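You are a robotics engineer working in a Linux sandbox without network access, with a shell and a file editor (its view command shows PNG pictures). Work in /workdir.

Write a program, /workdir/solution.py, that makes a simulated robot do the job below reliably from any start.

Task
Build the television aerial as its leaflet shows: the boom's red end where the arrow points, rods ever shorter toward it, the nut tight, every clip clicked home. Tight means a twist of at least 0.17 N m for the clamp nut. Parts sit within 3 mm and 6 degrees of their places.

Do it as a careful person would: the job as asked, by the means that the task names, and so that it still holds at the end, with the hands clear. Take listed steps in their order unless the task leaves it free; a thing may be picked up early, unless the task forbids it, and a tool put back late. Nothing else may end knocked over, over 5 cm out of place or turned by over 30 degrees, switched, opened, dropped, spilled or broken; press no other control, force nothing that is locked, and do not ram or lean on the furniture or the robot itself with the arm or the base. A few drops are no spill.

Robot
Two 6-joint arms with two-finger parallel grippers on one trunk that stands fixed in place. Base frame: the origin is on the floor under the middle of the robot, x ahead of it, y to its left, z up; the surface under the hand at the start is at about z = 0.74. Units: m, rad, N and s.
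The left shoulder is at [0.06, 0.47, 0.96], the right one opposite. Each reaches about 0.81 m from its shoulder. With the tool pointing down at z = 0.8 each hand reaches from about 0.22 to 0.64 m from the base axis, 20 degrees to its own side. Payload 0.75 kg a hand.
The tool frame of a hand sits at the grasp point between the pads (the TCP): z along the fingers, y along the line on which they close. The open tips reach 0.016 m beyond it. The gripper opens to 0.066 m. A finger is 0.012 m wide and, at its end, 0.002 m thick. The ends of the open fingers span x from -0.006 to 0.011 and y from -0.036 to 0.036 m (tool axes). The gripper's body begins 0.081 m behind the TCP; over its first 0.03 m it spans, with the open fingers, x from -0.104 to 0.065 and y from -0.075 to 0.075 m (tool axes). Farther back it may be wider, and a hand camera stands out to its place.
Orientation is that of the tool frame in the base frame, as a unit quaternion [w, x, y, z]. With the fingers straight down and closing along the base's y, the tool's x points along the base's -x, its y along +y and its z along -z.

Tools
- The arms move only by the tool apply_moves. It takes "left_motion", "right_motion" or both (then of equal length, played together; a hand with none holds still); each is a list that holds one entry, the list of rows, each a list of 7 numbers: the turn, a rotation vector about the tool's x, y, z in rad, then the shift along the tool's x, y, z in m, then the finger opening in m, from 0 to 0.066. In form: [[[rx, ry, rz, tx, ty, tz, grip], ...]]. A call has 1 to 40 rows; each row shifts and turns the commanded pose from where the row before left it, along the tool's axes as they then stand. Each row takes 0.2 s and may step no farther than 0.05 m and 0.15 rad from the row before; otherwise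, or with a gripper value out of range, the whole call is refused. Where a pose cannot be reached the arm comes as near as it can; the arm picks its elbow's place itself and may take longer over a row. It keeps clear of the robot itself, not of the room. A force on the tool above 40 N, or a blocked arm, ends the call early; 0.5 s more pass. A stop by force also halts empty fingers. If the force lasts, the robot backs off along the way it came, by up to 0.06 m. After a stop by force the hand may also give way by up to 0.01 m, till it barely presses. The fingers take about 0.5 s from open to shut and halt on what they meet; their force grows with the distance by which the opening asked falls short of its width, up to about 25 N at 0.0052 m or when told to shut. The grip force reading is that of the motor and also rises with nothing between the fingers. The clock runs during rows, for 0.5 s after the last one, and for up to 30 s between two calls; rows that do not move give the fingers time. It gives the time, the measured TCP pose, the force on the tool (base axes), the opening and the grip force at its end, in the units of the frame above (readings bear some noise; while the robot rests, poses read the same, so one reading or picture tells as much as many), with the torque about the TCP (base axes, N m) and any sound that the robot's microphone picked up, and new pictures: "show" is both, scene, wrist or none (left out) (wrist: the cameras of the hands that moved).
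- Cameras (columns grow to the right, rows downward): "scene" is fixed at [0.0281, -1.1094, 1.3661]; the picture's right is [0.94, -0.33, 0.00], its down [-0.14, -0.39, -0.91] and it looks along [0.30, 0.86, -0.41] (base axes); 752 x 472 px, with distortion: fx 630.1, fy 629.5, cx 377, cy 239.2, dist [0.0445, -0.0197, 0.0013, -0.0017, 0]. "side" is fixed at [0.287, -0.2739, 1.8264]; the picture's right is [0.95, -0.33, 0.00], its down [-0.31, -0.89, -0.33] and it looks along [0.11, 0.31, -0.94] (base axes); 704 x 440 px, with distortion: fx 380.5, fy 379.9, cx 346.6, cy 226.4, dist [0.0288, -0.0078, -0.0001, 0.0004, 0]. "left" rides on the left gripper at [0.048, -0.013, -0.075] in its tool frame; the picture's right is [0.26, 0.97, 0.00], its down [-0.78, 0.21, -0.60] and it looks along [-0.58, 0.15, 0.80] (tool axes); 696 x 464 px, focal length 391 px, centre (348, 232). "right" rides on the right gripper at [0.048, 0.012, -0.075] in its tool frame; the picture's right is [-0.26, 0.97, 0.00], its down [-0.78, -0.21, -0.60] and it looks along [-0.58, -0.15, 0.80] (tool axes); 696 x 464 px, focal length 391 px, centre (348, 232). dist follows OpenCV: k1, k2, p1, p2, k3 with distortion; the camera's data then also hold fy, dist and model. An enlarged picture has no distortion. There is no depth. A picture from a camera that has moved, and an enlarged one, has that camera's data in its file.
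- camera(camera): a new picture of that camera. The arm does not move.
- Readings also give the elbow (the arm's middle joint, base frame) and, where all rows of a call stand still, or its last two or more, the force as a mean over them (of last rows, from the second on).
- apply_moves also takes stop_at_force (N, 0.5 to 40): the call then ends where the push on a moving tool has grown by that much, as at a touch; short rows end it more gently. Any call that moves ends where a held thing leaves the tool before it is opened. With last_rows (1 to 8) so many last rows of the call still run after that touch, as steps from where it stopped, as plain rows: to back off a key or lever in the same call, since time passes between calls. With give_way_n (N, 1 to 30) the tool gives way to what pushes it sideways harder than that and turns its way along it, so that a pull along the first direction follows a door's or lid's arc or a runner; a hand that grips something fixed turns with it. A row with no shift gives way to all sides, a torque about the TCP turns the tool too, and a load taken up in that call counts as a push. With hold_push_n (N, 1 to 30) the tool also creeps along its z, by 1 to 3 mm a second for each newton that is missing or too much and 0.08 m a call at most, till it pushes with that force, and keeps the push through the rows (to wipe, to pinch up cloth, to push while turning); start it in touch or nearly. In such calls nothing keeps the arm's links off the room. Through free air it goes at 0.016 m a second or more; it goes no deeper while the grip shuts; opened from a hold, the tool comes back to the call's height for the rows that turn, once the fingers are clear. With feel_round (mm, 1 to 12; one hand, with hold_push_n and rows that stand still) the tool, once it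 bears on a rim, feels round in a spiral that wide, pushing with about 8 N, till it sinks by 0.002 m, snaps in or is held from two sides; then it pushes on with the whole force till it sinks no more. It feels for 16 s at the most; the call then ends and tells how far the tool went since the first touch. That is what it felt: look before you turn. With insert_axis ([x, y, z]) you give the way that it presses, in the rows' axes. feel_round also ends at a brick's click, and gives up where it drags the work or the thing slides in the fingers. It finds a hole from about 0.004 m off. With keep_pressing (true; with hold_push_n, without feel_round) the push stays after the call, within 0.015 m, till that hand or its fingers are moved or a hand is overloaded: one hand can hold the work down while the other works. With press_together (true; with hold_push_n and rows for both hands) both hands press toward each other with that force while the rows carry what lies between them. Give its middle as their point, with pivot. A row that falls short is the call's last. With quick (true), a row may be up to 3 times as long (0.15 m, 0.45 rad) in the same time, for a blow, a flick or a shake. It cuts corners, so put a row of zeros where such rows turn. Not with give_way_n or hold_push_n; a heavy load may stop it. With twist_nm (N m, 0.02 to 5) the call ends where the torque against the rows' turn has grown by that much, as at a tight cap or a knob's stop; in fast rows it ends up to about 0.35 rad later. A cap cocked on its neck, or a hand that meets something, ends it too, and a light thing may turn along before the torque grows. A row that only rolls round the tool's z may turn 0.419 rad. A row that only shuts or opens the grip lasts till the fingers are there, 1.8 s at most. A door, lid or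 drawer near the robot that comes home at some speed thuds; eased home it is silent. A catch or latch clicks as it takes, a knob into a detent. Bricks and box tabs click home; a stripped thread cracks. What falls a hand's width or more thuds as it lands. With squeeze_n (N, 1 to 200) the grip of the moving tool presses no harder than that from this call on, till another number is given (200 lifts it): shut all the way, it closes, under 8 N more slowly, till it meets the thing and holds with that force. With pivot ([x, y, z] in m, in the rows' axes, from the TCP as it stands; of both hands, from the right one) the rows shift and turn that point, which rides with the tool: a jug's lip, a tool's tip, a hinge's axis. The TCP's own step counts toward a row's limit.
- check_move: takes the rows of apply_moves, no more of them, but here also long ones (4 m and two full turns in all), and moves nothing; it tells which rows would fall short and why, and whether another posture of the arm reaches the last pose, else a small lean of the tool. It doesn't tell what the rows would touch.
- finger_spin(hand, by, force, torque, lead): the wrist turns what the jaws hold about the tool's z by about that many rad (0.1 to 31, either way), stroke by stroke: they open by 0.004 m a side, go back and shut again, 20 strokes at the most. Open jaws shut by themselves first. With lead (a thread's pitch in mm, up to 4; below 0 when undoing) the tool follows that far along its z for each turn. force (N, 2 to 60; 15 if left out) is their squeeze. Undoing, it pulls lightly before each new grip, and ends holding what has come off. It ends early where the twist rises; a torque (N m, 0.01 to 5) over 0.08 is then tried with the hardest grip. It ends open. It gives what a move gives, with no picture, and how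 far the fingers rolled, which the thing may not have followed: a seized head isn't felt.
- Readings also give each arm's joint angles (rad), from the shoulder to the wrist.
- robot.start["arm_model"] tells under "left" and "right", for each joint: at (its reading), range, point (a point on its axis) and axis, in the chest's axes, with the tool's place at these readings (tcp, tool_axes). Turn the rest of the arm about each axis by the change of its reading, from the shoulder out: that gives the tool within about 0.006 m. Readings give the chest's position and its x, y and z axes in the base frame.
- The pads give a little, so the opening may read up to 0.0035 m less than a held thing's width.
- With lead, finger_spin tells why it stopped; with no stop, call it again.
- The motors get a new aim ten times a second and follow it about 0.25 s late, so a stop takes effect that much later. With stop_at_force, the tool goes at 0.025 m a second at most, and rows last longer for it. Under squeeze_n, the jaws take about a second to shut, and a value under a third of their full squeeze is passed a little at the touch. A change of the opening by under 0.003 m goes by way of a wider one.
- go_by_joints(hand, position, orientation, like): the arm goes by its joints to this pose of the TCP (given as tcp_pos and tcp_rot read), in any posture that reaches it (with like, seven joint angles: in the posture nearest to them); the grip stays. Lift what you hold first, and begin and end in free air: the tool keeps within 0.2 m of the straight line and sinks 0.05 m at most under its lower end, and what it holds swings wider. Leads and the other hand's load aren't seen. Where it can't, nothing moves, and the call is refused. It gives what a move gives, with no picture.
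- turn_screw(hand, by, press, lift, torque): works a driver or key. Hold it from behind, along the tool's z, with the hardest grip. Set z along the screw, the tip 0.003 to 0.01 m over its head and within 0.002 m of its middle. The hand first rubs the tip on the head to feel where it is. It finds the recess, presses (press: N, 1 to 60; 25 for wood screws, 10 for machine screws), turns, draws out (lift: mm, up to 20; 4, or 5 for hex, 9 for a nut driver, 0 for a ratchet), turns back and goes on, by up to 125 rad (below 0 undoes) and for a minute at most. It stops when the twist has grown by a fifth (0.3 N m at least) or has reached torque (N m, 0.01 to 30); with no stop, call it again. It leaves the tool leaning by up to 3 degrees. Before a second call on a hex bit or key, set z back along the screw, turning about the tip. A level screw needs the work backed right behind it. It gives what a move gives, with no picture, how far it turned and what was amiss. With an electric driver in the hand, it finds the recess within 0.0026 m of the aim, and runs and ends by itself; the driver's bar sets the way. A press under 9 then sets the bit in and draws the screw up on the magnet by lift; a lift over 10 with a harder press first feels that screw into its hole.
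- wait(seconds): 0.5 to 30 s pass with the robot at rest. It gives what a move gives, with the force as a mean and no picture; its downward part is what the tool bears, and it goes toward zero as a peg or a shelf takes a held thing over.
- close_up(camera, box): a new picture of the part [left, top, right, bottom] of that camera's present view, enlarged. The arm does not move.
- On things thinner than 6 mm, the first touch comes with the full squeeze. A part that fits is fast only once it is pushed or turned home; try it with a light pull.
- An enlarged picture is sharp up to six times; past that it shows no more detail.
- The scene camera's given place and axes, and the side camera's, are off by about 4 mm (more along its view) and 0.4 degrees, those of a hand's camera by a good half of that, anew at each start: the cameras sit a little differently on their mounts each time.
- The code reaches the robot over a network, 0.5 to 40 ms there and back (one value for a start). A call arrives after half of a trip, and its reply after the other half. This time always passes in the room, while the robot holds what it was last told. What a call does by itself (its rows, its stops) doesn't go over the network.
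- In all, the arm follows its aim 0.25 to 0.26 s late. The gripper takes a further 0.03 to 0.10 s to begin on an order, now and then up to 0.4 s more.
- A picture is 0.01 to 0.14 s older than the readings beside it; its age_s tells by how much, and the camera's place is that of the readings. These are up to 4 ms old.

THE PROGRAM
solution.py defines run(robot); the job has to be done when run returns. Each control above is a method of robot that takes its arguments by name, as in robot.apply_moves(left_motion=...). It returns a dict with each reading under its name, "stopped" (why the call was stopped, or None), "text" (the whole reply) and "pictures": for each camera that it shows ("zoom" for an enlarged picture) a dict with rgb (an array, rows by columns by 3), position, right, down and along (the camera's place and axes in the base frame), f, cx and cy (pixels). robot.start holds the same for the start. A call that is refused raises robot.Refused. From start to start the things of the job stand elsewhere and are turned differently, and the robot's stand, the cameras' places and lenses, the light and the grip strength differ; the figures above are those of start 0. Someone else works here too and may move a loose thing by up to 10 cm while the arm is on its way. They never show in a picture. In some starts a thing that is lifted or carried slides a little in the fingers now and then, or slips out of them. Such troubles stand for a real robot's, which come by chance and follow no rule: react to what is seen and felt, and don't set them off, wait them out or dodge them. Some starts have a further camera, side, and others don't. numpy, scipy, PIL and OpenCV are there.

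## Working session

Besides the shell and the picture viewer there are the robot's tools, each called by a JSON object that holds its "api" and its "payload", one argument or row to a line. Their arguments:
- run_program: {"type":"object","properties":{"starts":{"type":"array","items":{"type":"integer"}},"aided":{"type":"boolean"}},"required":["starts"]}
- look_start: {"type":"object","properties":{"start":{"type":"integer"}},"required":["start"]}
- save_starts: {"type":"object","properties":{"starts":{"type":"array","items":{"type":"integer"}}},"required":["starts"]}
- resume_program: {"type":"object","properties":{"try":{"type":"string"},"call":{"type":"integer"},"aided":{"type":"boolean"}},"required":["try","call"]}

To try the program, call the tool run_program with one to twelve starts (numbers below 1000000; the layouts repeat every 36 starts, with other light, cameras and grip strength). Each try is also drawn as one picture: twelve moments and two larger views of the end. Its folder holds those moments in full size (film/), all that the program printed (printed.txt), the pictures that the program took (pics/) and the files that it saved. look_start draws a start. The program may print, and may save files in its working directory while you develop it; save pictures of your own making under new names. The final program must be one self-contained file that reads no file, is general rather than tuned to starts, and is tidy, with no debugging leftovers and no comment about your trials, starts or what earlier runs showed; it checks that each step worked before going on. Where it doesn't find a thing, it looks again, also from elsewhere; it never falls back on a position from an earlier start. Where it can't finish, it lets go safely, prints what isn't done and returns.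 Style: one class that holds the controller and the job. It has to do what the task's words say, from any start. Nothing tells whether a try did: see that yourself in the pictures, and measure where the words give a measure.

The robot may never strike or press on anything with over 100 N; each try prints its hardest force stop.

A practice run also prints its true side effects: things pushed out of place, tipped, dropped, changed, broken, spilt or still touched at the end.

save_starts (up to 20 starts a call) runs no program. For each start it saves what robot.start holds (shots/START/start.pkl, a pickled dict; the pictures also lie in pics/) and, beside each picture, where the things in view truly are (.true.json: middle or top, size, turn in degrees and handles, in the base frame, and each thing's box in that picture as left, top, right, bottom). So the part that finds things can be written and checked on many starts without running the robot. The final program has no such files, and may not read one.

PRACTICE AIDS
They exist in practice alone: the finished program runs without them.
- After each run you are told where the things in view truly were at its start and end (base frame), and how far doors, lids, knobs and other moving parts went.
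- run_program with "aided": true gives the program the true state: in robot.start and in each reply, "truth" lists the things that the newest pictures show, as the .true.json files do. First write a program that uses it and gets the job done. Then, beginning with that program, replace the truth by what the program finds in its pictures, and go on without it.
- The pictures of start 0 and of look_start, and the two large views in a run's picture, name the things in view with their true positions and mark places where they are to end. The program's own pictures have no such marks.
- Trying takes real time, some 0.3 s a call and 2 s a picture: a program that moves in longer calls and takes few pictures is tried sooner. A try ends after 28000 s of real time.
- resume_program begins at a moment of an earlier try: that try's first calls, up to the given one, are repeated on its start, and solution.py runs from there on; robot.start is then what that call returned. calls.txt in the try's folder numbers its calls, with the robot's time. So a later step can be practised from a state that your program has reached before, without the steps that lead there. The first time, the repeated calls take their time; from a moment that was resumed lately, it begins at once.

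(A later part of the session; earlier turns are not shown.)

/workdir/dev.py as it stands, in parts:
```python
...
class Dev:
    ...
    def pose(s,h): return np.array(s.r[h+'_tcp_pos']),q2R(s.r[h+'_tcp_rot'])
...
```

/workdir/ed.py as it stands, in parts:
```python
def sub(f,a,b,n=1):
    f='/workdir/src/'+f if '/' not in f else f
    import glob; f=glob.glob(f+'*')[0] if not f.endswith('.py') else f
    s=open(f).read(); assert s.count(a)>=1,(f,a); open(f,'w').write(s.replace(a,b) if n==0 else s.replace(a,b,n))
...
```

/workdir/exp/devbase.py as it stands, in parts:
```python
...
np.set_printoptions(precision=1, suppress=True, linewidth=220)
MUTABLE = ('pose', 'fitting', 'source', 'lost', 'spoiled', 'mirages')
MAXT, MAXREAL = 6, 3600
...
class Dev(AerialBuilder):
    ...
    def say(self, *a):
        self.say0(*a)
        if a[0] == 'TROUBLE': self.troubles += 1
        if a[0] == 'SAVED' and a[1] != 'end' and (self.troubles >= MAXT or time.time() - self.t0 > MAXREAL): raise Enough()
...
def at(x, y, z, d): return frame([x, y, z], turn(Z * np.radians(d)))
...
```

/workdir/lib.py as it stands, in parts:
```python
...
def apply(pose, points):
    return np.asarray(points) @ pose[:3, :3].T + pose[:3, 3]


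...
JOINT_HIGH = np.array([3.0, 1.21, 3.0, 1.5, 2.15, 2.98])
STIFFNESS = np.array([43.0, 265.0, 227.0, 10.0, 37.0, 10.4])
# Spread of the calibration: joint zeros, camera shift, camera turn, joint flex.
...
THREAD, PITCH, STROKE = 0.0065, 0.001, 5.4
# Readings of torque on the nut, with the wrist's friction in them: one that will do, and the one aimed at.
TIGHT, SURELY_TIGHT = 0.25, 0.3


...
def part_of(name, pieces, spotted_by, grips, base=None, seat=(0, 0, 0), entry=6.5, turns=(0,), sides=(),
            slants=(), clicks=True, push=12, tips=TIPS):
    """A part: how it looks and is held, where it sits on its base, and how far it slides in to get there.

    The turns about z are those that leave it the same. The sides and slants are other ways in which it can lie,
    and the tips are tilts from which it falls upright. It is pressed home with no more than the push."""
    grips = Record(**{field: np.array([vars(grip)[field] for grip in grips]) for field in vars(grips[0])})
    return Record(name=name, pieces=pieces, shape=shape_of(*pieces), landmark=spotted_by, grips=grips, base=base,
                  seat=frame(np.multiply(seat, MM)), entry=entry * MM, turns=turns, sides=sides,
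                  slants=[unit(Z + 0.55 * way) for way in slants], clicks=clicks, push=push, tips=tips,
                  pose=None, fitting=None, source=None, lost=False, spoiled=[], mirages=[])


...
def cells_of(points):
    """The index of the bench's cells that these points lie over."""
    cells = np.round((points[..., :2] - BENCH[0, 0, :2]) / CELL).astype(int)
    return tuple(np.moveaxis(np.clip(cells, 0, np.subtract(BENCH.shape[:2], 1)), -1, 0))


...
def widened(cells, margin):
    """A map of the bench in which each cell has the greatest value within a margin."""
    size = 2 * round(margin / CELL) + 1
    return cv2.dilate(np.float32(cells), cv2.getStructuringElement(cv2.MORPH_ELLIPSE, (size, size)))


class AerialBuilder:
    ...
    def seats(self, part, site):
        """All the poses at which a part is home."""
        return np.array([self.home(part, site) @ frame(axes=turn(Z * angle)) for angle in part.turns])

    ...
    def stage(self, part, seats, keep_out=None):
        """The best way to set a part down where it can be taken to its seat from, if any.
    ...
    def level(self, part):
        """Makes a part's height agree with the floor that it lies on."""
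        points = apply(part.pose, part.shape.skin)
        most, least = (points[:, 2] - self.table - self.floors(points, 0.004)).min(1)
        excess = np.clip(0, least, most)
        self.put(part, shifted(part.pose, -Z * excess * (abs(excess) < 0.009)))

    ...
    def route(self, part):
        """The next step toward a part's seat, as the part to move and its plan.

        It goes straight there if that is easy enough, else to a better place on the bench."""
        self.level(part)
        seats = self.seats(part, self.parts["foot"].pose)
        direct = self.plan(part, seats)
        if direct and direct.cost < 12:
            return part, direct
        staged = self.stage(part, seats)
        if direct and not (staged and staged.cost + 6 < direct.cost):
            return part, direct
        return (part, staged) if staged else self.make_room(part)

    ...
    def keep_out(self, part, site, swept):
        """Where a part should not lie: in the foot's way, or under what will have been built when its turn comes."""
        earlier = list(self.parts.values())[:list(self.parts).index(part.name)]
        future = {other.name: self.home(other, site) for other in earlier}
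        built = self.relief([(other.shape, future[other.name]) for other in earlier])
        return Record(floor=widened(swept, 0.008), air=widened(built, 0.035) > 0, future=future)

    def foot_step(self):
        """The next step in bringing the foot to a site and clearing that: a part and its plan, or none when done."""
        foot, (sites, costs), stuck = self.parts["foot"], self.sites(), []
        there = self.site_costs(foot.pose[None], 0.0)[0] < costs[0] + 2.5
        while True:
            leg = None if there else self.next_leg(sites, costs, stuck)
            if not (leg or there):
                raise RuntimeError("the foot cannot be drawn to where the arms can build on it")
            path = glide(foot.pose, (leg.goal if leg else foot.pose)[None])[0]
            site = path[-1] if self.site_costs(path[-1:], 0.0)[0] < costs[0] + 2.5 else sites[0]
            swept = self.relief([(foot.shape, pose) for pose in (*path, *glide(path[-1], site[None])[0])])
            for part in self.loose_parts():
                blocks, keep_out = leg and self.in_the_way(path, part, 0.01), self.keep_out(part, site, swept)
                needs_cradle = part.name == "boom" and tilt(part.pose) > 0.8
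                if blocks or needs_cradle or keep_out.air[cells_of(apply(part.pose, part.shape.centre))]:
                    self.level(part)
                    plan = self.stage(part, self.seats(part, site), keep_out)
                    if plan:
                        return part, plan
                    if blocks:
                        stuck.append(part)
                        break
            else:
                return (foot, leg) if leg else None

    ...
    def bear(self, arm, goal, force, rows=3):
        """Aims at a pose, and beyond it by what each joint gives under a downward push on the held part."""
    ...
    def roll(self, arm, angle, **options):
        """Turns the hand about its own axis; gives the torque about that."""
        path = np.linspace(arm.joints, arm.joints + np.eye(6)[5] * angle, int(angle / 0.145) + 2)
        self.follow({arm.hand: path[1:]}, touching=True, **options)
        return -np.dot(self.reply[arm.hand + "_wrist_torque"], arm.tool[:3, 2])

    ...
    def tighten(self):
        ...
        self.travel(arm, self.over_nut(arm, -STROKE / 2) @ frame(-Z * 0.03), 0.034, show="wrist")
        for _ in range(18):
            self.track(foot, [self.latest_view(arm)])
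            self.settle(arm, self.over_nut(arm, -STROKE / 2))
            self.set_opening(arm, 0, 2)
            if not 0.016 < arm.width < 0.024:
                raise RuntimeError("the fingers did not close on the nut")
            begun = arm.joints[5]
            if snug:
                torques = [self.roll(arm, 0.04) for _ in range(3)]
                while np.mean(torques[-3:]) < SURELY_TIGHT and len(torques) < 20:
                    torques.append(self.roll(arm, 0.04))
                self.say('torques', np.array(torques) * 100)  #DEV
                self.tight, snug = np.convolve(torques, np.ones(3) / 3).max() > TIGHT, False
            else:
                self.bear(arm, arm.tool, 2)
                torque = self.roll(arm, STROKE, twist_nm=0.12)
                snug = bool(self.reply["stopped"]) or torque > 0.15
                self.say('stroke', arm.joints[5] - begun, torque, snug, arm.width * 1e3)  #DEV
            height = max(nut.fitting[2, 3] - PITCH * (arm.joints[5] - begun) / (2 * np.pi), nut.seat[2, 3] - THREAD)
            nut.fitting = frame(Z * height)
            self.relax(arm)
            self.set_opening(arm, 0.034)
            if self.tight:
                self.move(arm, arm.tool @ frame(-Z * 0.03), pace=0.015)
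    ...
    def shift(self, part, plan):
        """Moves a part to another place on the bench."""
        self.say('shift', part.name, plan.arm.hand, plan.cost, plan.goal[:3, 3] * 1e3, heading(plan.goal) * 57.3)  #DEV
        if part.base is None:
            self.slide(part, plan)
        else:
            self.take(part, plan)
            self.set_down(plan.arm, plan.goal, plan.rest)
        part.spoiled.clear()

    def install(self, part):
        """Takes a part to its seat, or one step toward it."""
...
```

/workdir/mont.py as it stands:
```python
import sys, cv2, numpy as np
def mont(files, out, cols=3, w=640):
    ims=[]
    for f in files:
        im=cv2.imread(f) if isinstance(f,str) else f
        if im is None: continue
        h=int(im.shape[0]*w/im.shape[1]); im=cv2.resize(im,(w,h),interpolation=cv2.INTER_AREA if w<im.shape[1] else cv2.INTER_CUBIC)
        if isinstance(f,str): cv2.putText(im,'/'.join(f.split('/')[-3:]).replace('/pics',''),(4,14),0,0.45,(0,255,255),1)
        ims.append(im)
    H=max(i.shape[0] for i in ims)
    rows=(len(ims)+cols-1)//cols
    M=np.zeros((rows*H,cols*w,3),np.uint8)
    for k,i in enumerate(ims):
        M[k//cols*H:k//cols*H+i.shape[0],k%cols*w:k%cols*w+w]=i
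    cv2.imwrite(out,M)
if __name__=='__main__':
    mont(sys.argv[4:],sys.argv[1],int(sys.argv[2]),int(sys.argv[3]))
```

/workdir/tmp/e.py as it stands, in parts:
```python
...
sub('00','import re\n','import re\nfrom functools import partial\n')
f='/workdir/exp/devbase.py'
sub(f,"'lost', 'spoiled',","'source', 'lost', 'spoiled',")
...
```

```bash
cd /workdir; sed -n 250,330p runs/036_start14/log.txt | grep -v " hold " | cut -c1-130; awk '{c=substr($1,2)+0} c>=262 && c<=294' runs/036_start14/readings.txt | cut -c1-170
```

```text
[689.0 c261]    settle [-0.6  0.1 -0.3  0.1  4.  -4.8]
[693.4 c264]    ROBOT ['stopped in row 3 (right hand): the torque grew by the amount asked; the commanded pose is now the measured
[693.4 c264] stroke 0.295 -0.0593 True 19.6
[698.1 c267]  f125 track foot v [111] 0.63 of 737 [-0.4 -0.5  0.1 -0.2 -0.2 -2.7]
[699.9 c268]    settle [ 1.   0.8  2.2  1.6 -2.8 -8.8]
[701.6 c269]    settle [-0.6 -0.5  1.2  4.2 -2.5 -4.3]
[703.3 c270]    settle [ 0.8  0.8  4.4  5.7 -6.2 -3.6]
[726.7 c291] torques [11.6  6.7  3.7  0.2 14.9  2.1 25.  26.2 23.2 29.  29.8 17.1 30.3 29.3  5.1 29.5 29.4  4.1 33.5 30.1]
[732.4 c295]  f126 track foot v [112] 0.16 of 820 [ -1.3  -0.4   0.7  -2.2  -9.3 -44.1]
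[732.4 c295] TROUBLE the foot is not where it was
[732.4 c295] SAVED  real 1638 cpu 137 MB 487
[752.7 c301]  f127 find foot v [116, 117] 0.72 of 608 [0.]
[752.7 c301] SAVED  real 1661 cpu 141 MB 487
[752.7 c301] seat red director left 8.39 [ 48.3 -10.7 -86.9]
[762.0 c302]  f128 track red director v [118] 0.51 of 165 [-0.2  0.6  1.1  1.8  1.8 -3.7]
[763.6 c303]  f129 track red director v [118, 119] 0.46 of 215 [ 0.3 -0.   0.2  4.  -0.5  2.4]
[765.9 c304]    settle [-0.3 -1.3 -0.9 -4.   1.7  1.8]
[767.6 c305]    settle [ 0.2 -0.3  0.1 -1.9 -1.5  2. ]
[768.9 c306] gripped red director 11 12 28.5
[768.9 c306]    off [ 0.2 -0.4  0.2  3.9  4.3  0.5]
[781.1 c310]  f132 track foot v [121] 0.72 of 723 [-1.3 -0.2  1.2 -6.3  1.7  0.3]
[781.1 c310] sight red director [-0.9 -0.8 29.9  3.3 -5.  -1. ]
[782.8 c312]  f134 track foot v [121, 122] 0.71 of 717 [ 0.   0.2 -0.   2.   0.5  0.2]
[782.8 c312] sight red director [ 0.4  0.1 16.6 -0.  -1.8  2.2]
[785.8 c314]  f136 track foot v [122, 123] 0.69 of 704 [ 1.6  1.4  2.8  3.7 -7.1  2.9]
[785.8 c314] sight red director [-1.1  0.4  2.6  0.7  2.  -2.2]
[788.0 c316]  f138 track foot v [123, 124] 0.68 of 708 [-1.8 -1.4 -2.  -2.6  7.9 -2.6]
[788.0 c316] sight red director [-0.5  0.4 -1.4  6.9 10.5  1.5]
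[789.9 c318]  f140 track foot v [124, 125] 0.68 of 705 [ 0.1 -0.3 -0.3 -0.3  0.8 -0.4]
[789.9 c318] sight red director [-0.6  0.4 -1.9  8.9 14.6  6.2]
[791.8 c320]  f142 track foot v [125, 126] 0.69 of 700 [ 0.1  0.2 -0.  -0.1  0.5 -0.1]
[791.8 c320] sight red director [-0.7  0.5 -2.2  2.8 23.2  9.7]
[793.8 c322]  f144 track foot v [126, 127] 0.67 of 684 [ 0.   0.1  0.2 -0.2 -2.4 -0.2]
[793.8 c322] sight red director [-0.7  0.6 -2.3 -0.5 30.   6.3]
[795.8 c324]  f146 track foot v [127, 128] 0.67 of 670 [ 0.  -0.1  0.1 -1.5 -4.  -1.2]
[795.8 c324] sight red director [-0.9  0.6 -2.5  1.5 40.7 15.9]
[797.7 c326]    slid red director 0.548 0.615
[797.7 c326]  f148 track foot v [128, 129] 0.66 of 660 [-0.3  0.   0.7 -1.5 -4.7  1.1]
[797.7 c326] sight red director [ -1.    0.6  -2.7 -11.8  47.4  21.9]
[800.9 c329]  f150 track foot v [129, 130] 0.69 of 711 [ -0.9  -0.2  -0.8   2.5   9.4 -14.2]
[800.9 c329] sight red director [  0.1  -0.2  18.3 -12.5  -3.2  23.9]
[804.0 c331]  f152 track foot v [130, 131] 0.69 of 686 [-0.   0.5  0.3  2.1  0.5 -1.1]
[804.0 c331] sight red director [-0.6  0.5 -0.1  1.9  3.8 -2.4]
[805.7 c333]  f154 track foot v [131, 132] 0.68 of 685 [ 0.1 -0.1  0.   0.2 -0.4 -0.5]
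[805.7 c333] sight red director [-0.7  0.3 -1.9  3.4 11.8  6.8]
[807.7 c335]  f156 track foot v [132, 133] 0.67 of 682 [ 0.2 -0.2  0.2 -1.8 -2.2  1.3]
[807.7 c335] sight red director [-0.6  0.6 -2.  10.9  9.5  1.4]
[809.6 c337]  f158 track foot v [133, 134] 0.67 of 687 [-0.2 -0.1 -0.2 -0.1  1.5 -0.2]
[809.6 c337] sight red director [-0.7  0.7 -2.2  8.8 19.4  4.8]
[811.6 c339]  f160 track foot v [134, 135] 0.67 of 681 [ 0.3  0.   0.2  0.4 -1.2 -0.8]
[811.6 c339] sight red director [-0.7  0.7 -2.3  7.1 25.5  9.8]
[813.5 c341]  f162 track foot v [135, 136] 0.66 of 678 [ 0.1  0.  -0.4 -1.1  0.2 -0.1]
[813.5 c341] sight red director [-0.9  0.7 -2.3  2.6 30.  12.3]
[815.4 c343]  f164 track foot v [136, 137] 0.64 of 673 [ 0.   0.2  0.1  0.6 -1.3  0.1]
[815.4 c343] sight red director [-0.9  1.9 -2.1 54.8 38.8  5.2]
[818.9 c346]  f166 track foot v [137, 138] 0.69 of 702 [-0.4 -0.1  0.1  0.1  1.6 -1.4]
[818.9 c346] sight red director [ 0.5  0.2 16.1 -4.9 -1.9  3.2]
[821.7 c348]    slid red director 0.567 0.663
[821.7 c348]  f168 track foot v [138, 139] 0.68 of 684 [0.5 0.3 0.6 1.8 0.1 1.2]
[821.7 c348] sight red director [ -0.1  -0.    3.5 -55.3  -4.9   9. ]
c262 690.3 r [424.3 -34.7 837.6] F [ 0.4  0.5 -0.4] T [ -2. -13.   3.] q [  49.7   52.3   48.7    1.    79.1 -155. ] w 20.0 29
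c263 691.8 r [424.3 -34.7 837.3] F [4.6 6.1 9.6] T [ 27. -14.   2.] q [  49.7   52.3   48.8    1.    79.  -155. ] w 20.0 29
c264 693.4 r [424.8 -34.9 837.2] F [6.9 9.  2.7] T [-18.  25.  -6.] q [  49.7   52.3   48.8    0.7   78.9 -138.1] w 19.6 29
c265 694.9 r [425.  -34.7 837.5] F [5.8 8.  2.8] T [-9. 21.  1.] q [  49.7   52.2   48.9    0.7   78.8 -138.3] w 19.6 28
c266 696.4 r [425.1 -34.5 837.5] F [6.8 8.6 1.3] T [-19.  21.   2.] q [  49.7   52.2   48.9    0.7   78.7 -138.4] w 34.7 0
c267 698.1 r [422.5 -34.6 838.8] F [ 0.   0.6 -5.3] T [ 16. -25.   0.] q [  49.7   52.2   48.7    1.3   79.5 -155.1] w 34.7 0
c268 699.9 r [422.3 -36.  835.2] F [ 9.7 11.5  0.6] T [-22.  22.   1.] q [  49.7   52.1   49.5    1.2   78.8 -155.2] w 34.7 0
c269 701.6 r [423.8 -34.6 836.2] F [ 8.2 10.5 -0.1] T [-23.   9.   1.] q [  49.7   52.8   48.1    1.1   79.7 -154.9] w 34.7 0
c270 703.3 r [422.5 -35.9 833. ] F [ 1.8  3.3 -1.4] T [-5. -6.  1.] q [  49.7   52.6   49.     1.2   79.1 -154.9] w 34.7 0
c271 704.6 r [422.2 -35.6 833.1] F [ 2.1  3.7 -0.3] T [-8. -9. -1.] q [  49.7   52.6   49.     1.3   79.1 -154.9] w 20.3 29
c272 705.5 r [422.2 -35.6 833.1] F [6.1 8.3 0.4] T [-32.  10.  12.] q [  49.7   52.6   49.     1.3   79.1 -153.4] w 20.3 30
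c273 706.7 r [421.9 -35.8 833. ] F [ 4.5  5.9 -0.4] T [-20.  -1.   7.] q [  49.7   52.6   49.1    1.3   79.1 -151.7] w 20.2 28
c274 708.3 r [422.2 -35.6 832.9] F [11.3 13.6  0.5] T [-26.  15.   4.] q [  49.7   52.6   49.1    1.3   79.  -149.7] w 20.0 29
c275 709.2 r [421.7 -35.7 832.6] F [0.7 1.2 0.6] T [ 21. -23.   0.] q [  49.7   52.6   49.2    1.3   79.  -147.6] w 19.6 29
c276 710.1 r [421.7 -35.6 832.6] F [ 4.8  5.5 -0.5] T [-6. -3. 15.] q [  49.7   52.6   49.2    1.3   79.  -145.9] w 19.6 29
c277 711.4 r [420.7 -36.9 832.9] F [-3.5 -2.9 -4.9] T [-11.  25.   2.] q [  49.7   52.6   49.1    1.3   79.6 -143.8] w 19.4 29
c278 712.2 r [421.2 -37.  832.7] F [6.8 6.2 0.8] T [-20.  30.  25.] q [  49.7   52.6   49.2    1.1   79.4 -142.5] w 19.4 29
c279 713.4 r [421.1 -36.9 833.1] F [-12.2 -14.5  -1.3] T [ 25. -21.  26.] q [  49.7   52.5   49.2    1.2   79.4 -141.5] w 19.4 29
c280 714.5 r [421.  -36.7 833. ] F [ 4.2  5.9 -0.1] T [-2. 18. 23.] q [  49.8   52.5   49.3    1.    79.3 -140.4] w 19.4 29
c281 715.6 r [421.  -36.7 833. ] F [-5.5 -8.5  0.5] T [ 23. -25.  29.] q [  49.8   52.5   49.3    1.    79.3 -139.4] w 19.4 28
c282 716.7 r [420.5 -36.9 832.6] F [13.2 15.1  3.6] T [-36.  29.  30.] q [  49.8   52.4   49.6    1.1   79.1 -138.2] w 19.6 29
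c283 717.8 r [420.1 -36.9 833. ] F [-12.7 -14.8  -2.6] T [ 21. -23.  17.] q [  49.8   52.3   49.6    1.2   79.2 -136.8] w 19.6 28
c284 718.9 r [420.1 -36.8 832.9] F [-5.8 -8.2 -0.8] T [12. 14. 30.] q [  49.8   52.3   49.6    1.2   79.2 -136. ] w 19.6 29
c285 720.0 r [420.3 -36.7 832.7] F [-7.  -7.7  0.2] T [20.  1. 29.] q [  49.8   52.4   49.5    1.1   79.2 -135. ] w 19.6 29
c286 721.1 r [419.8 -36.7 833.1] F [-18.5 -20.4  -3.2] T [ 23. -25.   5.] q [  49.8   52.4   49.4    1.2   79.4 -133.2] w 19.6 29
c287 722.2 r [419.8 -36.6 832.8] F [-7.5 -9.7 -0.9] T [32. -9. 29.] q [  49.8   52.4   49.5    1.2   79.3 -132.5] w 19.6 29
c288 723.3 r [419.5 -36.4 832.7] F [ -8.2 -10.1   0. ] T [32. -4. 29.] q [  49.9   52.4   49.5    1.1   79.3 -131.4] w 19.6 29
c289 724.4 r [419.1 -36.4 833.2] F [-17.4 -20.6  -3. ] T [ 24. -24.   4.] q [  49.9   52.4   49.4    1.2   79.5 -129.7] w 19.6 29
c290 725.6 r [419.3 -36.1 833.2] F [-10.3 -11.2  -0.1] T [ 39. -15.  33.] q [  49.9   52.4   49.4    1.2   79.4 -128.9] w 19.6 30
c291 726.7 r [419.7 -36.  833.1] F [-1.  -1.  -0.6] T [-15.  29.  30.] q [  49.9   52.5   49.3    1.1   79.4 -128.1] w 19.6 29
c292 728.2 r [419.8 -35.8 833. ] F [ 2.9  3.3 -0.1] T [ 32. -17.  -7.] q [  49.9   52.5   49.3    1.1   79.3 -127.9] w 19.6 29
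c293 729.7 r [419.9 -35.7 832.3] F [8.  9.7 1.7] T [-20.  27.   4.] q [  49.9   52.4   49.5    1.1   79.  -128. ] w 33.7 0
c294 731.2 r [419.9 -36.3 859.8] F [ 0.1  0.3 -6.8] T [ 29. -13.   2.] q [  49.9   50.9   47.1    1.    83.1 -128.3] w 33.7 0
```

```bash
cd /workdir; awk '{c=substr($1,2)+0} c>=262 && c<=294' runs/036_start0/readings.txt | cut -c1-170;  awk '{c=substr($1,2)+0} c>=194 && c<=217' runs/036_start6/readings.txt | cut -c1-170
```

```text
c262 709.1 r [424.1 -82.  837.9] F [9.  9.2 0.9] T [-29.  30.   3.] q [  45.1   42.8   66.7    4.5   72.5 -155. ] w 20.5 25
c263 710.6 r [424.2 -82.1 838.4] F [-4.9 -3.7  4.6] T [ 37. -29.  -2.] q [  45.1   42.7   66.7    4.4   72.5 -154.9] w 20.2 25
c264 723.8 r [424.6 -81.5 837.3] F [0.  1.1 1.2] T [-15.   4. -12.] q [ 45.2  42.9  66.6   4.2  72.3 144.9] w 19.4 25
c265 725.8 r [424.6 -81.5 837.3] F [-0.5  0.1  1.5] T [-11.   9.  -5.] q [ 45.2  42.9  66.6   4.2  72.3 144.4] w 19.4 25
c266 726.7 r [424.5 -81.4 837.2] F [ 0.7  1.3 -0.5] T [-14.   0.  -2.] q [ 45.2  42.9  66.6   4.3  72.3 144.4] w 34.6 0
c267 735.4 r [424.3 -82.  843.8] F [ 2.3  3.5 -4.5] T [15. -7. -3.] q [  45.1   42.4   66.2    4.6   73.4 -153.3] w 34.6 0
c268 736.3 r [423.9 -82.4 844.2] F [-3.7 -2.9 -4.7] T [ 19. -31.  -2.] q [  45.1   42.4   66.2    4.6   73.6 -155.1] w 34.6 0
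c269 738.1 r [423.4 -83.  834.3] F [ 6.2  7.7 -0.4] T [-20.  27.  -1.] q [  45.1   43.3   66.4    4.6   72.9 -155.1] w 34.6 0
c270 739.8 r [423.5 -81.6 836.2] F [ 9.4  9.9 -0.4] T [-23.  28.   5.] q [  45.2   43.1   66.4    4.5   72.7 -155. ] w 34.6 0
c271 741.5 r [424.3 -81.5 840.3] F [ 3.1  2.6 -0.2] T [-17.  17.   2.] q [  45.2   42.7   66.4    4.3   72.8 -154.8] w 34.6 0
c272 742.8 r [424.3 -81.6 840.3] F [3.5 2.8 1. ] T [-16.   8.   5.] q [  45.2   42.7   66.4    4.4   72.8 -154.8] w 20.9 25
c273 743.7 r [424.3 -81.5 840.3] F [ 1.1 -0.7 -0.5] T [-12.  16.  26.] q [  45.2   42.7   66.4    4.4   72.8 -153.8] w 20.9 25
c274 744.8 r [424.6 -81.8 840.5] F [8.  6.8 2.6] T [-19.  23.  27.] q [  45.1   42.7   66.4    4.4   72.8 -152.8] w 20.9 25
c275 745.9 r [424.3 -81.5 840.5] F [-8.6 -7.8  0.3] T [ 26. -27.  24.] q [  45.2   42.7   66.4    4.4   72.8 -151.5] w 20.9 25
c276 747.0 r [424.6 -81.9 840.3] F [4.7 4.7 1.7] T [-28.  21.  31.] q [  45.1   42.7   66.4    4.4   72.8 -150.6] w 20.9 25
c277 748.1 r [424.6 -81.9 840.3] F [3.2 4.2 2.2] T [-30.  17.  29.] q [  45.1   42.7   66.4    4.4   72.8 -149.6] w 20.9 25
c278 749.1 r [424.6 -81.8 840.5] F [5.4 4.6 3.2] T [-31.  24.  30.] q [  45.1   42.7   66.4    4.4   72.8 -148.5] w 20.9 25
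c279 750.3 r [424.6 -81.9 840.5] F [-8.  -7.9 -0.5] T [ 26. -24.  16.] q [  45.1   42.7   66.4    4.4   72.8 -147.2] w 20.9 25
c280 751.4 r [424.6 -81.9 840.5] F [5.5 4.6 0.9] T [-31.  19.  32.] q [  45.1   42.7   66.4    4.4   72.8 -146.1] w 20.9 25
c281 752.5 r [424.4 -81.9 840.5] F [-9.2 -8.7 -0.5] T [ 21. -31.  19.] q [  45.1   42.7   66.4    4.4   72.9 -144.8] w 20.9 25
c282 753.6 r [424.6 -81.8 840.3] F [4.9 4.3 2.3] T [-29.  22.  24.] q [  45.1   42.7   66.4    4.4   72.8 -143.7] w 20.9 25
c283 754.7 r [424.5 -81.8 840.8] F [-12.6 -11.2  -0.6] T [ 26. -25.  11.] q [  45.1   42.7   66.2    4.4   73.1 -142.2] w 20.9 25
c284 755.8 r [424.5 -81.8 840.3] F [7.6 7.  2.5] T [-28.  27.  17.] q [  45.1   42.8   66.2    4.4   73.1 -140.9] w 20.9 25
c285 756.9 r [424.5 -81.8 840.3] F [4.4 4.7 1. ] T [-27.  18.  22.] q [  45.1   42.8   66.2    4.4   73.1 -139.7] w 20.9 25
c286 758.0 r [424.5 -81.8 840.3] F [4.9 4.9 1.3] T [-25.  15.  22.] q [  45.1   42.8   66.2    4.4   73.1 -138.5] w 20.9 25
c287 759.1 r [424.4 -81.8 840.7] F [4.2 4.9 1.1] T [-30.  17.  19.] q [  45.1   42.7   66.2    4.5   73.1 -137.2] w 20.9 25
c288 760.2 r [424.4 -81.8 840.6] F [3.8 4.8 3.2] T [-28.  20.  17.] q [  45.1   42.7   66.3    4.5   73.  -135.9] w 20.9 25
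c289 761.3 r [424.7 -81.6 840.5] F [9.6 8.1 4.1] T [-31.  26.  12.] q [  45.1   42.7   66.3    4.5   72.9 -134.4] w 20.5 25
c290 762.4 r [425.  -81.8 840.5] F [-5.2 -5.4  0.4] T [ 34. -21.  -4.] q [  45.1   42.7   66.3    4.4   72.9 -132.4] w 20.2 25
c291 763.9 r [425.6 -82.1 840.5] F [7.9 6.8 3.5] T [-32.  23.   4.] q [  45.    42.7   66.3    4.4   72.8 -130.6] w 20.2 25
c292 765.0 r [425.5 -82.3 840.5] F [-6.6 -5.8  0.8] T [ 28. -21.   1.] q [  45.    42.7   66.3    4.4   72.9 -128.6] w 19.8 24
c293 766.5 r [425.7 -82.2 840.5] F [10.6 11.1  5.6] T [-19.  37.  -9.] q [  45.    42.7   66.3    4.4   72.8 -128.5] w 19.4 25
c294 767.6 r [425.4 -82.5 840.2] F [3.6 4.  0.5] T [-2. -7. -1.] q [  45.    42.7   66.4    4.4   72.8 -129. ] w 34.6 0
c194 569.6 r [425.6 -91.6 841.3] F [1.6 1.9 7.9] T [0. 1. 0.] q [  46.1   42.    68.3   -1.5   71.6 -154.9] w 19.4 32
c195 580.1 r [425.5 -91.4 840.4] F [-0.6 -1.   4.4] T [ 21. -11.  17.] q [ 46.1  42.1  68.2  -1.4  71.6 153.5] w 19.4 33
c196 582.1 r [425.5 -91.4 840. ] F [-3.7 -3.1 -0.2] T [ 12. -16.  -4.] q [ 46.1  42.2  68.2  -1.4  71.6 153.8] w 19.4 33
c197 583.7 r [425.5 -91.4 840. ] F [-2.1 -1.4 -0.3] T [19. -6. -3.] q [ 46.1  42.2  68.2  -1.4  71.6 153.7] w 34.6 0
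c198 592.5 r [426.9 -90.6 848.4] F [ 5.9  5.2 -4. ] T [-8. -1. -1.] q [  46.1   41.5   67.8   -1.5   72.2 -153.3] w 34.6 0
c199 593.4 r [426.8 -90.6 848.5] F [10.5 10.8 -3.3] T [-20.  19.  -2.] q [  46.1   41.5   67.8   -1.5   72.2 -154.9] w 34.6 0
c200 595.2 r [426.1 -91.8 839.9] F [ 0.7 -0.3 -1.1] T [6. 4. 3.] q [  46.1   42.2   68.2   -1.6   71.6 -154.9] w 34.6 0
c201 596.5 r [425.7 -91.4 839.9] F [ 0.7  0.5 -0.9] T [-2.  6.  3.] q [  46.2   42.2   68.2   -1.6   71.6 -154.9] w 20.1 33
c202 597.5 r [425.7 -91.3 839.9] F [-4.2 -6.8 -0.3] T [ 31. -23.  16.] q [  46.2   42.2   68.1   -1.6   71.6 -153.5] w 20.1 33
c203 598.6 r [425.8 -91.3 839.8] F [11.9 11.1  3.7] T [-43.  25.  19.] q [  46.2   42.1   68.4   -1.6   71.3 -152. ] w 20.1 33
c204 599.7 r [425.7 -91.3 839.8] F [3.3 3.1 0.1] T [-6. 10. 17.] q [  46.2   42.1   68.4   -1.6   71.3 -150.6] w 19.8 33
c205 600.8 r [425.7 -91.3 839.8] F [ 4.   3.3 -0.1] T [ 0.  6. 18.] q [  46.2   42.1   68.4   -1.6   71.3 -149.2] w 19.8 33
c206 601.9 r [425.8 -91.2 839.8] F [5.5 3.4 0.6] T [ 3. 26. 23.] q [  46.2   42.1   68.4   -1.6   71.2 -147.8] w 19.8 34
c207 603.1 r [425.9 -91.3 839.8] F [4.6 5.3 0.3] T [-26.  25.  17.] q [  46.2   42.1   68.4   -1.7   71.2 -146.4] w 19.8 33
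c208 604.2 r [425.6 -91.4 839.7] F [ 4.2  5.4 -0.1] T [-19.  24.  19.] q [  46.2   42.1   68.5   -1.6   71.2 -145.2] w 19.8 33
c209 605.3 r [425.7 -91.6 840. ] F [ 8.5  8.5 -0.5] T [-28.  34.  22.] q [  46.2   42.    68.5   -1.7   71.2 -143.8] w 19.8 33
c210 606.4 r [425.7 -91.4 839.8] F [-4.6 -5.9 -4.6] T [ 23. -33.  19.] q [  46.2   42.1   68.4   -1.6   71.3 -142.8] w 19.8 33
c211 607.5 r [425.5 -91.7 840. ] F [ 3.4  2.3 -0.4] T [ 7. 19. 23.] q [  46.1   42.    68.5   -1.5   71.3 -141.7] w 19.8 33
c212 608.6 r [425.5 -91.7 840. ] F [ 3.3  4.2 -0.6] T [19.  8. 29.] q [  46.1   42.    68.5   -1.5   71.3 -140.5] w 19.8 33
c213 609.7 r [425.5 -91.7 840. ] F [4.9 3.4 0.8] T [ 7. 14. 25.] q [  46.1   42.    68.5   -1.5   71.3 -139.4] w 19.8 33
c214 610.8 r [425.6 -91.8 840. ] F [3.6 4.1 0. ] T [ 9. 16. 27.] q [  46.1   42.    68.5   -1.6   71.3 -138.3] w 19.8 33
c215 614.3 r [425.6 -91.8 840. ] F [3.7 4.8 0.3] T [-3. 24. 31.] q [  46.1   42.    68.5   -1.6   71.3 -137.3] w 19.8 33
c216 615.4 r [425.5 -91.6 840. ] F [3.9 4.  0.4] T [ 1. 15. 32.] q [  46.2   42.    68.5   -1.6   71.2 -136.3] w 19.8 33
c217 616.9 r [425.6 -91.6 840. ] F [ 0.9  3.9 -0.3] T [-13.  25.  -7.] q [  46.2   42.    68.5   -1.6   71.2 -136.1] w 19.8 33
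```

```bash
cd /workdir; export OMP_NUM_THREADS=1; sed -n 40,70p off.py; python3 off.py runs/036_start14 f141 f142 f147 f148
```

```text
    if crop:
        c=(B.project(v,apply(v.tool,[0.003,0,.015]) if what=='hold' or len(B.family(part))>1 else apply(found.seen[-1],part.shape.centre))*scale).astype(int)
        im=cv2.getRectSubPix(im,(696,464),(float(c[0]),float(c[1])))
    cv2.putText(im,f'f{k} {what} {part.name} v{v.n} {found.met[-1]:.0f}/{found.shown[-1]:.0f}',(4,16),0,.55,(0,255,255),2); return im
if __name__=='__main__':
    B=builder(sys.argv[1]); ims=[]
    for a in sys.argv[2:]:
        ims.append(f'{B.run}/views/{int(a[1:]):03d}.png' if a[0]=='v' else showfit(B,int(a[1:]),3,True) if a[0]=='z' else showfit(B,int(a.lstrip('f'))))
    mont(ims,'tmp/m.png',2 if len(ims)<5 else 3,696 if len(ims)<5 else 600)
```

View /workdir/tmp/m.png

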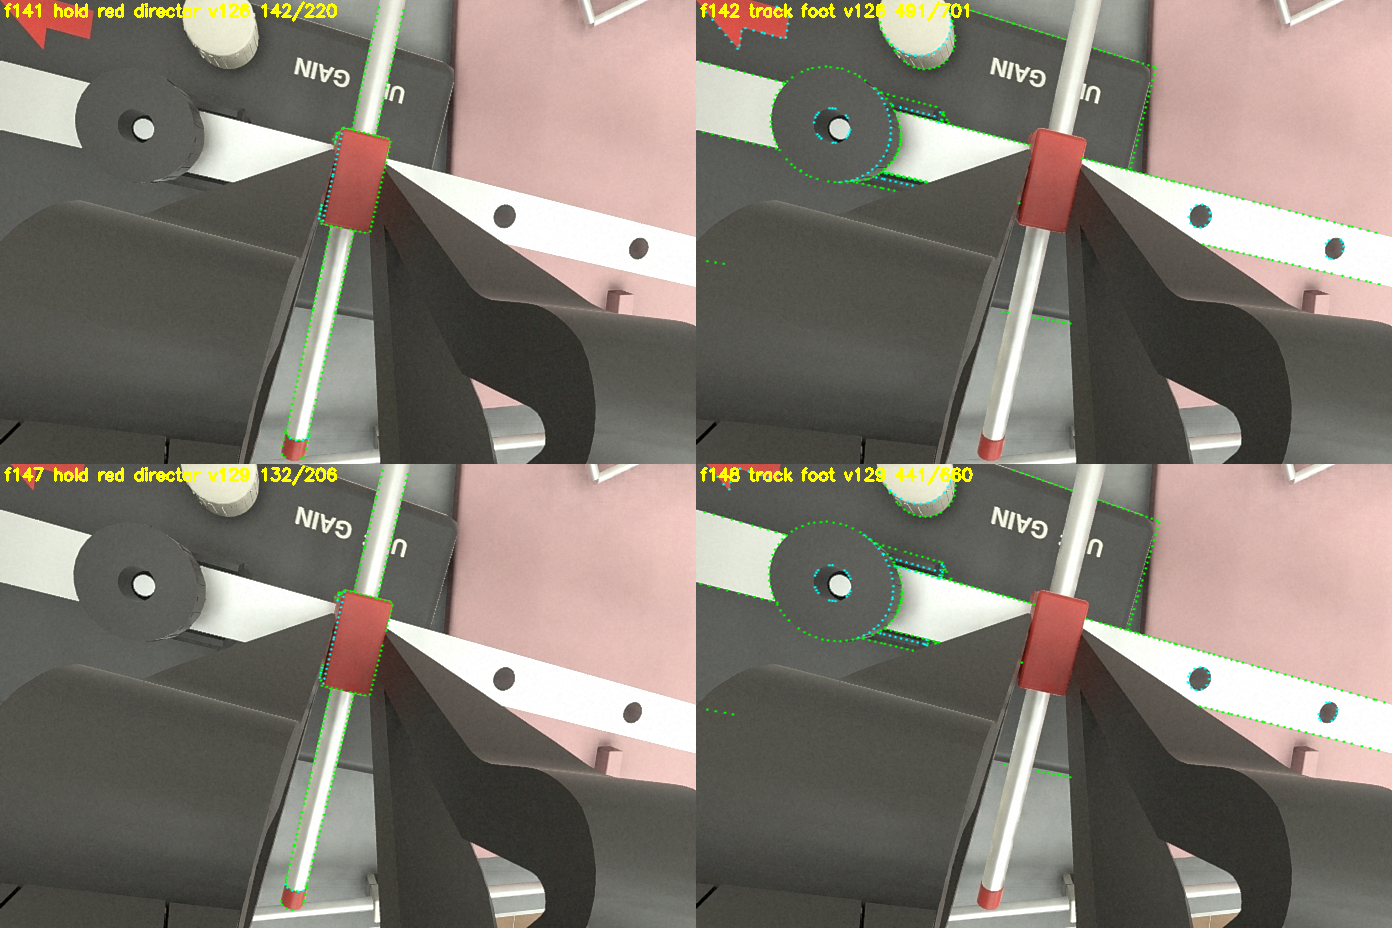

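```bash
cd /workdir; export OMP_NUM_THREADS=1; cat src/58_search.py; for s in 0 2 14; do grep -B7 -A4 -m1 "is not where" runs/036_start$s/log.txt | cut -c1-140; echo; done
```

```text
    def zone(self):
        """The cells of the bench that belong to this job, up to the leaflet."""
        x, y = BENCH[..., 0], np.abs(BENCH[..., 1] - self.station)
        return (y < 0.49) & (x < np.where(y < 0.23, 0.68, 0.78))

    def find_bench(self, scene):
        """Finds the foot, and with it the height of the bench, and the fixtures; says whether all are there."""
        foot, fixtures = self.parts["foot"], self.fixtures
        if foot.pose is None and not any(self.find(foot, scene, self.zone(), effort=effort) for effort in (1, 4)):
            return False
        self.table = foot.pose[2, 3]
        for fixture in fixtures.values():
            if fixture.pose is None:
                self.find_fixture(fixture, scene)
        if any(fixture.pose is None for fixture in fixtures.values()):
            return False
        self.station = (fixtures["pink mat"].pose[1, 3] + fixtures["cream mat"].pose[1, 3]) / 2
        return True

    def find_parts(self, scene):
        """Looks for each part that is missing: first on its own side of the bench, then all over."""
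        bar = apply(self.fixtures["pink mat"].pose, [-0.124, 0, 0])
        missing = [part for part in self.parts.values() if part.pose is None]
        for part in sorted(missing, key=lambda part: (part.landmark.on_rod, -part.shape.radius)):
            side = 0 if part.name == "boom" else 1 if "director" in part.name else -1
            usual = self.zone() & (side * (BENCH[..., 1] - self.station) > -0.13) & (part.name != "washer")
            if not self.find(part, scene, usual, [bar] * (part.name == "washer")):
                self.find(part, scene, self.zone(), effort=4)
        washer, mat = self.parts["washer"], self.fixtures["pink mat"]
        if washer.pose is not None and np.linalg.norm((washer.pose[:3, 3] - bar)[:2]) < 0.005:
            mat.pose = shifted(mat.pose, (washer.pose[:3, 3] - bar) * [1, 1, 0])

    def look_over(self):
        """Calibrates the arms and finds everything, looking again from elsewhere for what is missing."""
        views = self.survey()
        self.calibrate(views)
        for turned in (0.7, -0.5, None):
            scene = self.scene_of(views)
            if self.find_bench(scene):
                self.find_parts(scene)
                if turned is None or all(part.pose is not None for part in self.parts.values()):
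                    return
            if turned is not None:
                views = self.survey(0.0, turned)
        raise RuntimeError("the foot, the mats and the cradle are not all to be seen")

    def look_around(self, point, ways):
        """Views of the places around a point, with the hand that is nearer to it."""
        arm = min(self.arms.values(), key=lambda arm: np.linalg.norm(arm.shoulder - point))
        facing, views = np.arctan2(*(point - arm.shoulder)[1::-1]), []
        for ahead, aside, yaw, lean in ways:
            target = (point + turn(Z * facing) @ [ahead, aside, 0]) * [1, 1, 0] + Z * self.table
            goal = self.viewpoint(arm, target, 0.27, facing + yaw, lean)
            goal = shifted(goal, Z * max(self.top() + 0.05 - goal[2, 3], 0))
            self.travel(arm, goal, OPEN, show="wrist")
            views.append(self.latest_view(arm))
        return views

    def search(self, part):
        """Looks for a part around where it was last, then over the whole bench."""
        floors = FLOORS if part.base else FLOORS[:1]
        self.sited &= part.base is not None
        if part.pose is not None:
            last = apply(part.pose, part.landmark.point)
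            near = np.linalg.norm((BENCH - last)[..., :2], axis=2) < 0.13 + part.shape.radius
            views = self.look_around(last, CLOSE_LOOKS)
            if part.fitting is not None and self.sits_home(part, views):
                part.lost = False
                return
            part.fitting, self.tight = None, self.tight and part.name != "nut"
            if self.find(part, self.scene_of(views, floors), near & self.zone(), [last], effort=2):
                return
            part.mirages.append(last)
        for turned in (0.3, -0.5):
            for arm in self.arms.values():
                self.park(arm)
            scene = self.scene_of(self.survey(max(self.top() - self.table - 0.08, 0), turned), floors)
            if self.find(part, scene, self.zone(), effort=4):
                return
            part.mirages.clear()
        raise RuntimeError(f"the {part.name} is nowhere to be seen")
[264.2 c84]  f46 track knob v [51, 52] 0.85 of 101 [  0.3  -0.2   0.2  -0.7  -0.1 -10. ]
[266.4 c85]    settle [ 1.1  0.5 -0.6 -0.1 -2.6 -5. ]
[267.7 c86] gripped knob 20.9 22 25.1
[267.7 c86]    off [-0.6  0.4  0.7 -1.  -0.4 -3.7]
[269.4 c87]  f47 hold knob v [53] 0.66 of 120 [-0.4 -0.1 -0.1  0.3 -5.1  0.8]
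[275.7 c89]  f48 hold knob v [54] 0.73 of 120 [ 0.  -0.1 -0.  -2.  41.4  0.4]
[275.7 c89]  f49 track foot v [54] 0.08 of 716 [  2.    2.4  -2.2   0.2   3.2 -11.1]
[275.7 c89] TROUBLE the foot is not where it was
[275.7 c89] SAVED  real 863 cpu 95 MB 486
[289.7 c95]  f50 track knob v [55] 0.81 of 77 [-0.2 -0.5  1.4  1.6 -0.1  8.3]
[303.9 c100]  f51 find foot v [59, 60] 0.69 of 552 [0.]
[303.9 c100] shift bracket right 1.03 [ 439.2 -337.5  746.7] 123

[40.2 c15]  f20 find purple director v [19, 24] 0.48 of 71 [0.]
[40.2 c15]  f21 find grey director v [24, 0] 0.50 of 93 [0.]
[40.2 c15] MISSING []
[40.2 c15] SAVED  real 124 cpu 30 MB 518
[40.2 c15] shift dipole right 0.582 [ 510.2 -310.3  748.5] 0.327
[73.6 c17]  f22 track dipole v [28] 0.60 of 609 [0.1 0.2 1.5 2.  0.6 0.4]
[74.8 c18]  f23 track dipole v [28, 29] 0.01 of 716 [-0.2  0.7  0.6 -0.4  1.6 -1.5]
[74.8 c18] TROUBLE the dipole is not where it was
[74.8 c18] SAVED  real 147 cpu 31 MB 518
[87.1 c23]  f24 find dipole v [34, 33] 0.63 of 263 [0.]
[87.1 c23] shift dipole right 0.587 [ 510.2 -310.3  748.5] -180
[94.9 c24]  f25 track dipole v [35] 0.62 of 586 [ 0.7  0.6  0.8 -1.2 -0.2 -0.3]

[315.0 c106] slid [-1.7  3.6  0.7 -7.  -8.3 -1.1]
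[322.0 c110]  f54 track foot v [60] 0.69 of 535 [-2.6  0.  -0.7  2.1  6.8 -5.5]
[322.0 c110] SAVED  real 1100 cpu 121 MB 487
[322.0 c110] SAVED  real 1100 cpu 121 MB 487
[322.0 c110] shift knob right 6.11 [503.8 -90.7 738.5] 0.2
[332.4 c112]  f55 track knob v [61] 0.80 of 70 [ 0.2  0.4  0.4 -0.1 -0.1 -5.8]
[334.2 c113]  f56 track knob v [61, 62] 0.00 of 98 [ 0.   0.2  0.1  0.2  0.1 -5.4]
[334.2 c113] TROUBLE the knob is not where it was
[334.2 c113] SAVED  real 1116 cpu 124 MB 487
[349.7 c118]  f57 find knob v [63, 67] 0.86 of 45 [0.]
[349.7 c118] seat knob right 3.43 [ 25.1   2.4 -96.8]
[362.2 c119]  f58 track knob v [68] 0.76 of 75 [-0.3 -0.2  0.6  0.8  0.8 -0.7]
```

```bash
cd /workdir; grep "TROUBLE\|DONE\|shift\|seat " runs/036_start0/log.txt | cut -c1-120 | head -24; grep -l "not where" runs/03[4-6]*/log.txt; sed -n '/^    def find(/,/^    def find_fixture/p' src/57_find.py
```

```text
[39.8 c15] shift dipole right 4.16 [ 508.3 -209.1  746.7] 123
[93.6 c30] shift bracket right 2.01 [ 438.1 -312.5  746.7] 153
[121.4 c42] shift balun right 1.54 [ 514.2 -334.   746.7] -87.3
[193.1 c56] shift foot left 6.91 [425.  -70.  738.7] 85
[223.6 c67] shift dipole right 1.13 [ 509.5 -234.1  746.7] 123
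[258.4 c82] seat knob right 1.12 [  -0.1   -0.2 -100. ]
[275.7 c89] TROUBLE the foot is not where it was
[303.9 c100] shift bracket right 1.03 [ 439.2 -337.5  746.7] 123
[332.3 c112] shift foot right 0.527 [425.  -80.  737.3] 85
[379.7 c122] seat knob right 1.05 [ 13.4   1.6 -99.1]
[414.7 c142] DONE knob
[414.7 c142] seat boom right 2.31 [ -1.5 -12.9 -99.2]
[454.8 c164] DONE boom
[454.8 c164] seat washer right 1.71 [   0.4    0.2 -100. ]
[485.8 c183] DONE washer
[485.8 c183] seat nut right 0.278 [   0.5    0.2 -100. ]
[516.1 c205] DONE nut
[770.2 c296] shift red director left 1.19 [322.9   7.4 746.7] -177
[802.7 c311] seat red director right 0.755 [   0.4    0.3 -100. ]
[848.1 c338] DONE red director
[848.1 c338] shift brown director left 1.17 [322.9   7.4 746.7] -177
[884.5 c353] seat brown director right 0.731 [   0.5    0.2 -100. ]
[922.3 c373] DONE brown director
[922.3 c373] shift orange director left 10.3 [321.7  32.4 746.7] -177
runs/036_start0/log.txt
runs/036_start14/log.txt
runs/036_start2/log.txt
    def find(self, part, scene, allowed, seeds=(), effort=1):
        """Looks for a part in the allowed cells and at the seeds, notes its pose and says whether it is there."""
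        shape, allowed = self.whole_shape(part), np.uint8(allowed)
        for view in scene.views:
            view.cache = {key: kept for key, kept in view.cache.items() if isinstance(key, str) or key in shape.paint}
        for other in self.parts.values():
            if other.pose is not None and other.name not in [member.name for member in self.family(part)]:
                allowed[cells_of(apply(other.pose, other.shape.skin))] = 0
        for mirage in part.mirages:
            allowed[np.linalg.norm((BENCH - mirage)[..., :2], axis=2) < 0.02] = 0
        spots = self.spots(part.landmark, scene.plans, cv2.erode(allowed, np.ones((3, 3))))
        guesses = [guess for spot in (*seeds, *spots[:part.landmark.tries * effort])
                   for guess in self.guesses(part, shape, spot * [1, 1, 0], scene)
                   if not part.landmark.on_rod or self.has_its_colour(part, guess[1], scene.views)]
        guesses = self.distinct(guesses, 8 + 4 * effort)
        results = [self.refine(part, shape, pose, scene.views) for score, pose in guesses if score > 0.4 * guesses[0][0]]
        self.found = (spots, guesses, results)  #DEV
        others = [apply(pose, other.centre) for other, pose in self.bodies(*self.family(part), *self.fixtures.values())]
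        best = max((found for found in results if found.score > part.landmark.score and all(
            np.linalg.norm(apply(found.pose, part.shape.centre) - centre) > 0.01 for centre in others)),
            key=lambda found: found.merit, default=None)
        if best:
            self.note('find', part, best, np.zeros(1))  #DEV
            self.put(part, best.pose)
            part.lost = False
        return best is not None

    def find_fixture(self, fixture, scene):
```

```bash
cd /workdir; cat ed.py; python3 - <<'E'
from ed import *
sub('00','STIFFNESS = np.array([43.0, 265.0, 227.0, 10.0, 37.0, 10.4])','STIFFNESS = np.array([160.0, 265.0, 227.0, 55.0, 70.0, 10.4])')
sub('10','''# Readings of torque on the nut, with the wrist's friction in them: one that will do, and the one aimed at.
TIGHT, SURELY_TIGHT = 0.25, 0.3
''','''# The reading of torque at which the nut is tight, with the wrist's friction in it and some to spare.
TIGHT = 0.25
''')
sub('10','pose=None, fitting=None, source=None, lost=False, spoiled=[], mirages=[])','pose=None, fitting=None, source=None, lost=False, shifts=0, spoiled=[], mirages=[])')
sub('70','''            if snug:
                torques = [self.roll(arm, 0.04) for _ in range(3)]
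                while np.mean(torques[-3:]) < SURELY_TIGHT and len(torques) < 20:
                    torques.append(self.roll(arm, 0.04))
                self.say('torques', np.array(torques) * 100)  #DEV
                self.tight, snug = np.convolve(torques, np.ones(3) / 3).max() > TIGHT, False
            else:
                self.bear(arm, arm.tool, 2)
''','''            self.bear(arm, arm.tool, 4 if snug else 2)
            if snug:
                torques, snug = [], False
                while not self.tight and len(torques) < 24:
                    torques.append(self.roll(arm, 0.04))
                    self.tight = np.count_nonzero(np.greater(torques, TIGHT)) >= 4
                self.say('torques', np.array(torques) * 100)  #DEV
            else:
''')
sub('65','return Record(floor=widened(swept, 0.008), air=widened(built, 0.035) > 0, future=future)',
 '''return Record(floor=widened(swept, 0.008), air=widened(built, 0.035) > 0, overhung=widened(built, 0.025) > 0,
                      future=future)''')
sub('65','''                if blocks or needs_cradle or keep_out.air[cells_of(apply(part.pose, part.shape.centre))]:
                    self.level(part)
                    plan = self.stage(part, self.seats(part, site), keep_out)
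''','''                if blocks or needs_cradle or keep_out.overhung[cells_of(part.pose[:3, 3])]:
                    self.level(part)
                    plan = part.shifts < 2 + 2 * bool(blocks) and self.stage(part, self.seats(part, site), keep_out)
''')
sub('60','if direct and direct.cost < 12:','if direct and direct.cost < 12 + 4 * part.shifts:')
sub('80','''        part.spoiled.clear()
''','''        part.spoiled.clear()
        part.shifts += 1
''')
sub('exp/devbase.py',"'lost', 'spoiled'","'lost', 'shifts', 'spoiled'")
E
grep -n "shift\|seat " runs/036_start17/log.txt | head -8 | cut -c1-120
```

```text
def sub(f,a,b,n=1):
    f='/workdir/src/'+f if '/' not in f else f
    import glob; f=glob.glob(f+'*')[0] if not f.endswith('.py') else f
    s=open(f).read(); assert s.count(a)>=1,(f,a); open(f,'w').write(s.replace(a,b) if n==0 else s.replace(a,b,n))
def between(f,a,b,new):
    import glob; f=glob.glob('/workdir/src/'+f+'*')[0]; s=open(f).read(); i=s.index(a); j=s.index(b,i) if b else len(s)
    open(f,'w').write(s[:i]+new+s[j:])
28:[40.9 c15] shift boom right 1.75 [330.7 -56.3 754.3] -93.4
39:[97.5 c29] shift bracket right 0.811 [ 437.8 -363.2  746.3] 177
50:[119.5 c42] shift nut right 1.01 [ 536.1 -394.1  746.3] -33.4
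60:[142.8 c54] shift foot left 5.88 [430.  -80.  738.3] 85
70:[211.7 c65] shift boom right 2.16 [330.7 -56.3 754.3] -93.4
81:[240.9 c79] shift boom right 2.16 [330.7 -56.3 754.3] -93.4
91:[260.6 c91] shift boom right 2.16 [330.7 -56.3 754.3] -93.4
103:[284.3 c105] shift boom right 2.16 [330.7 -56.3 754.3] -93.4
```

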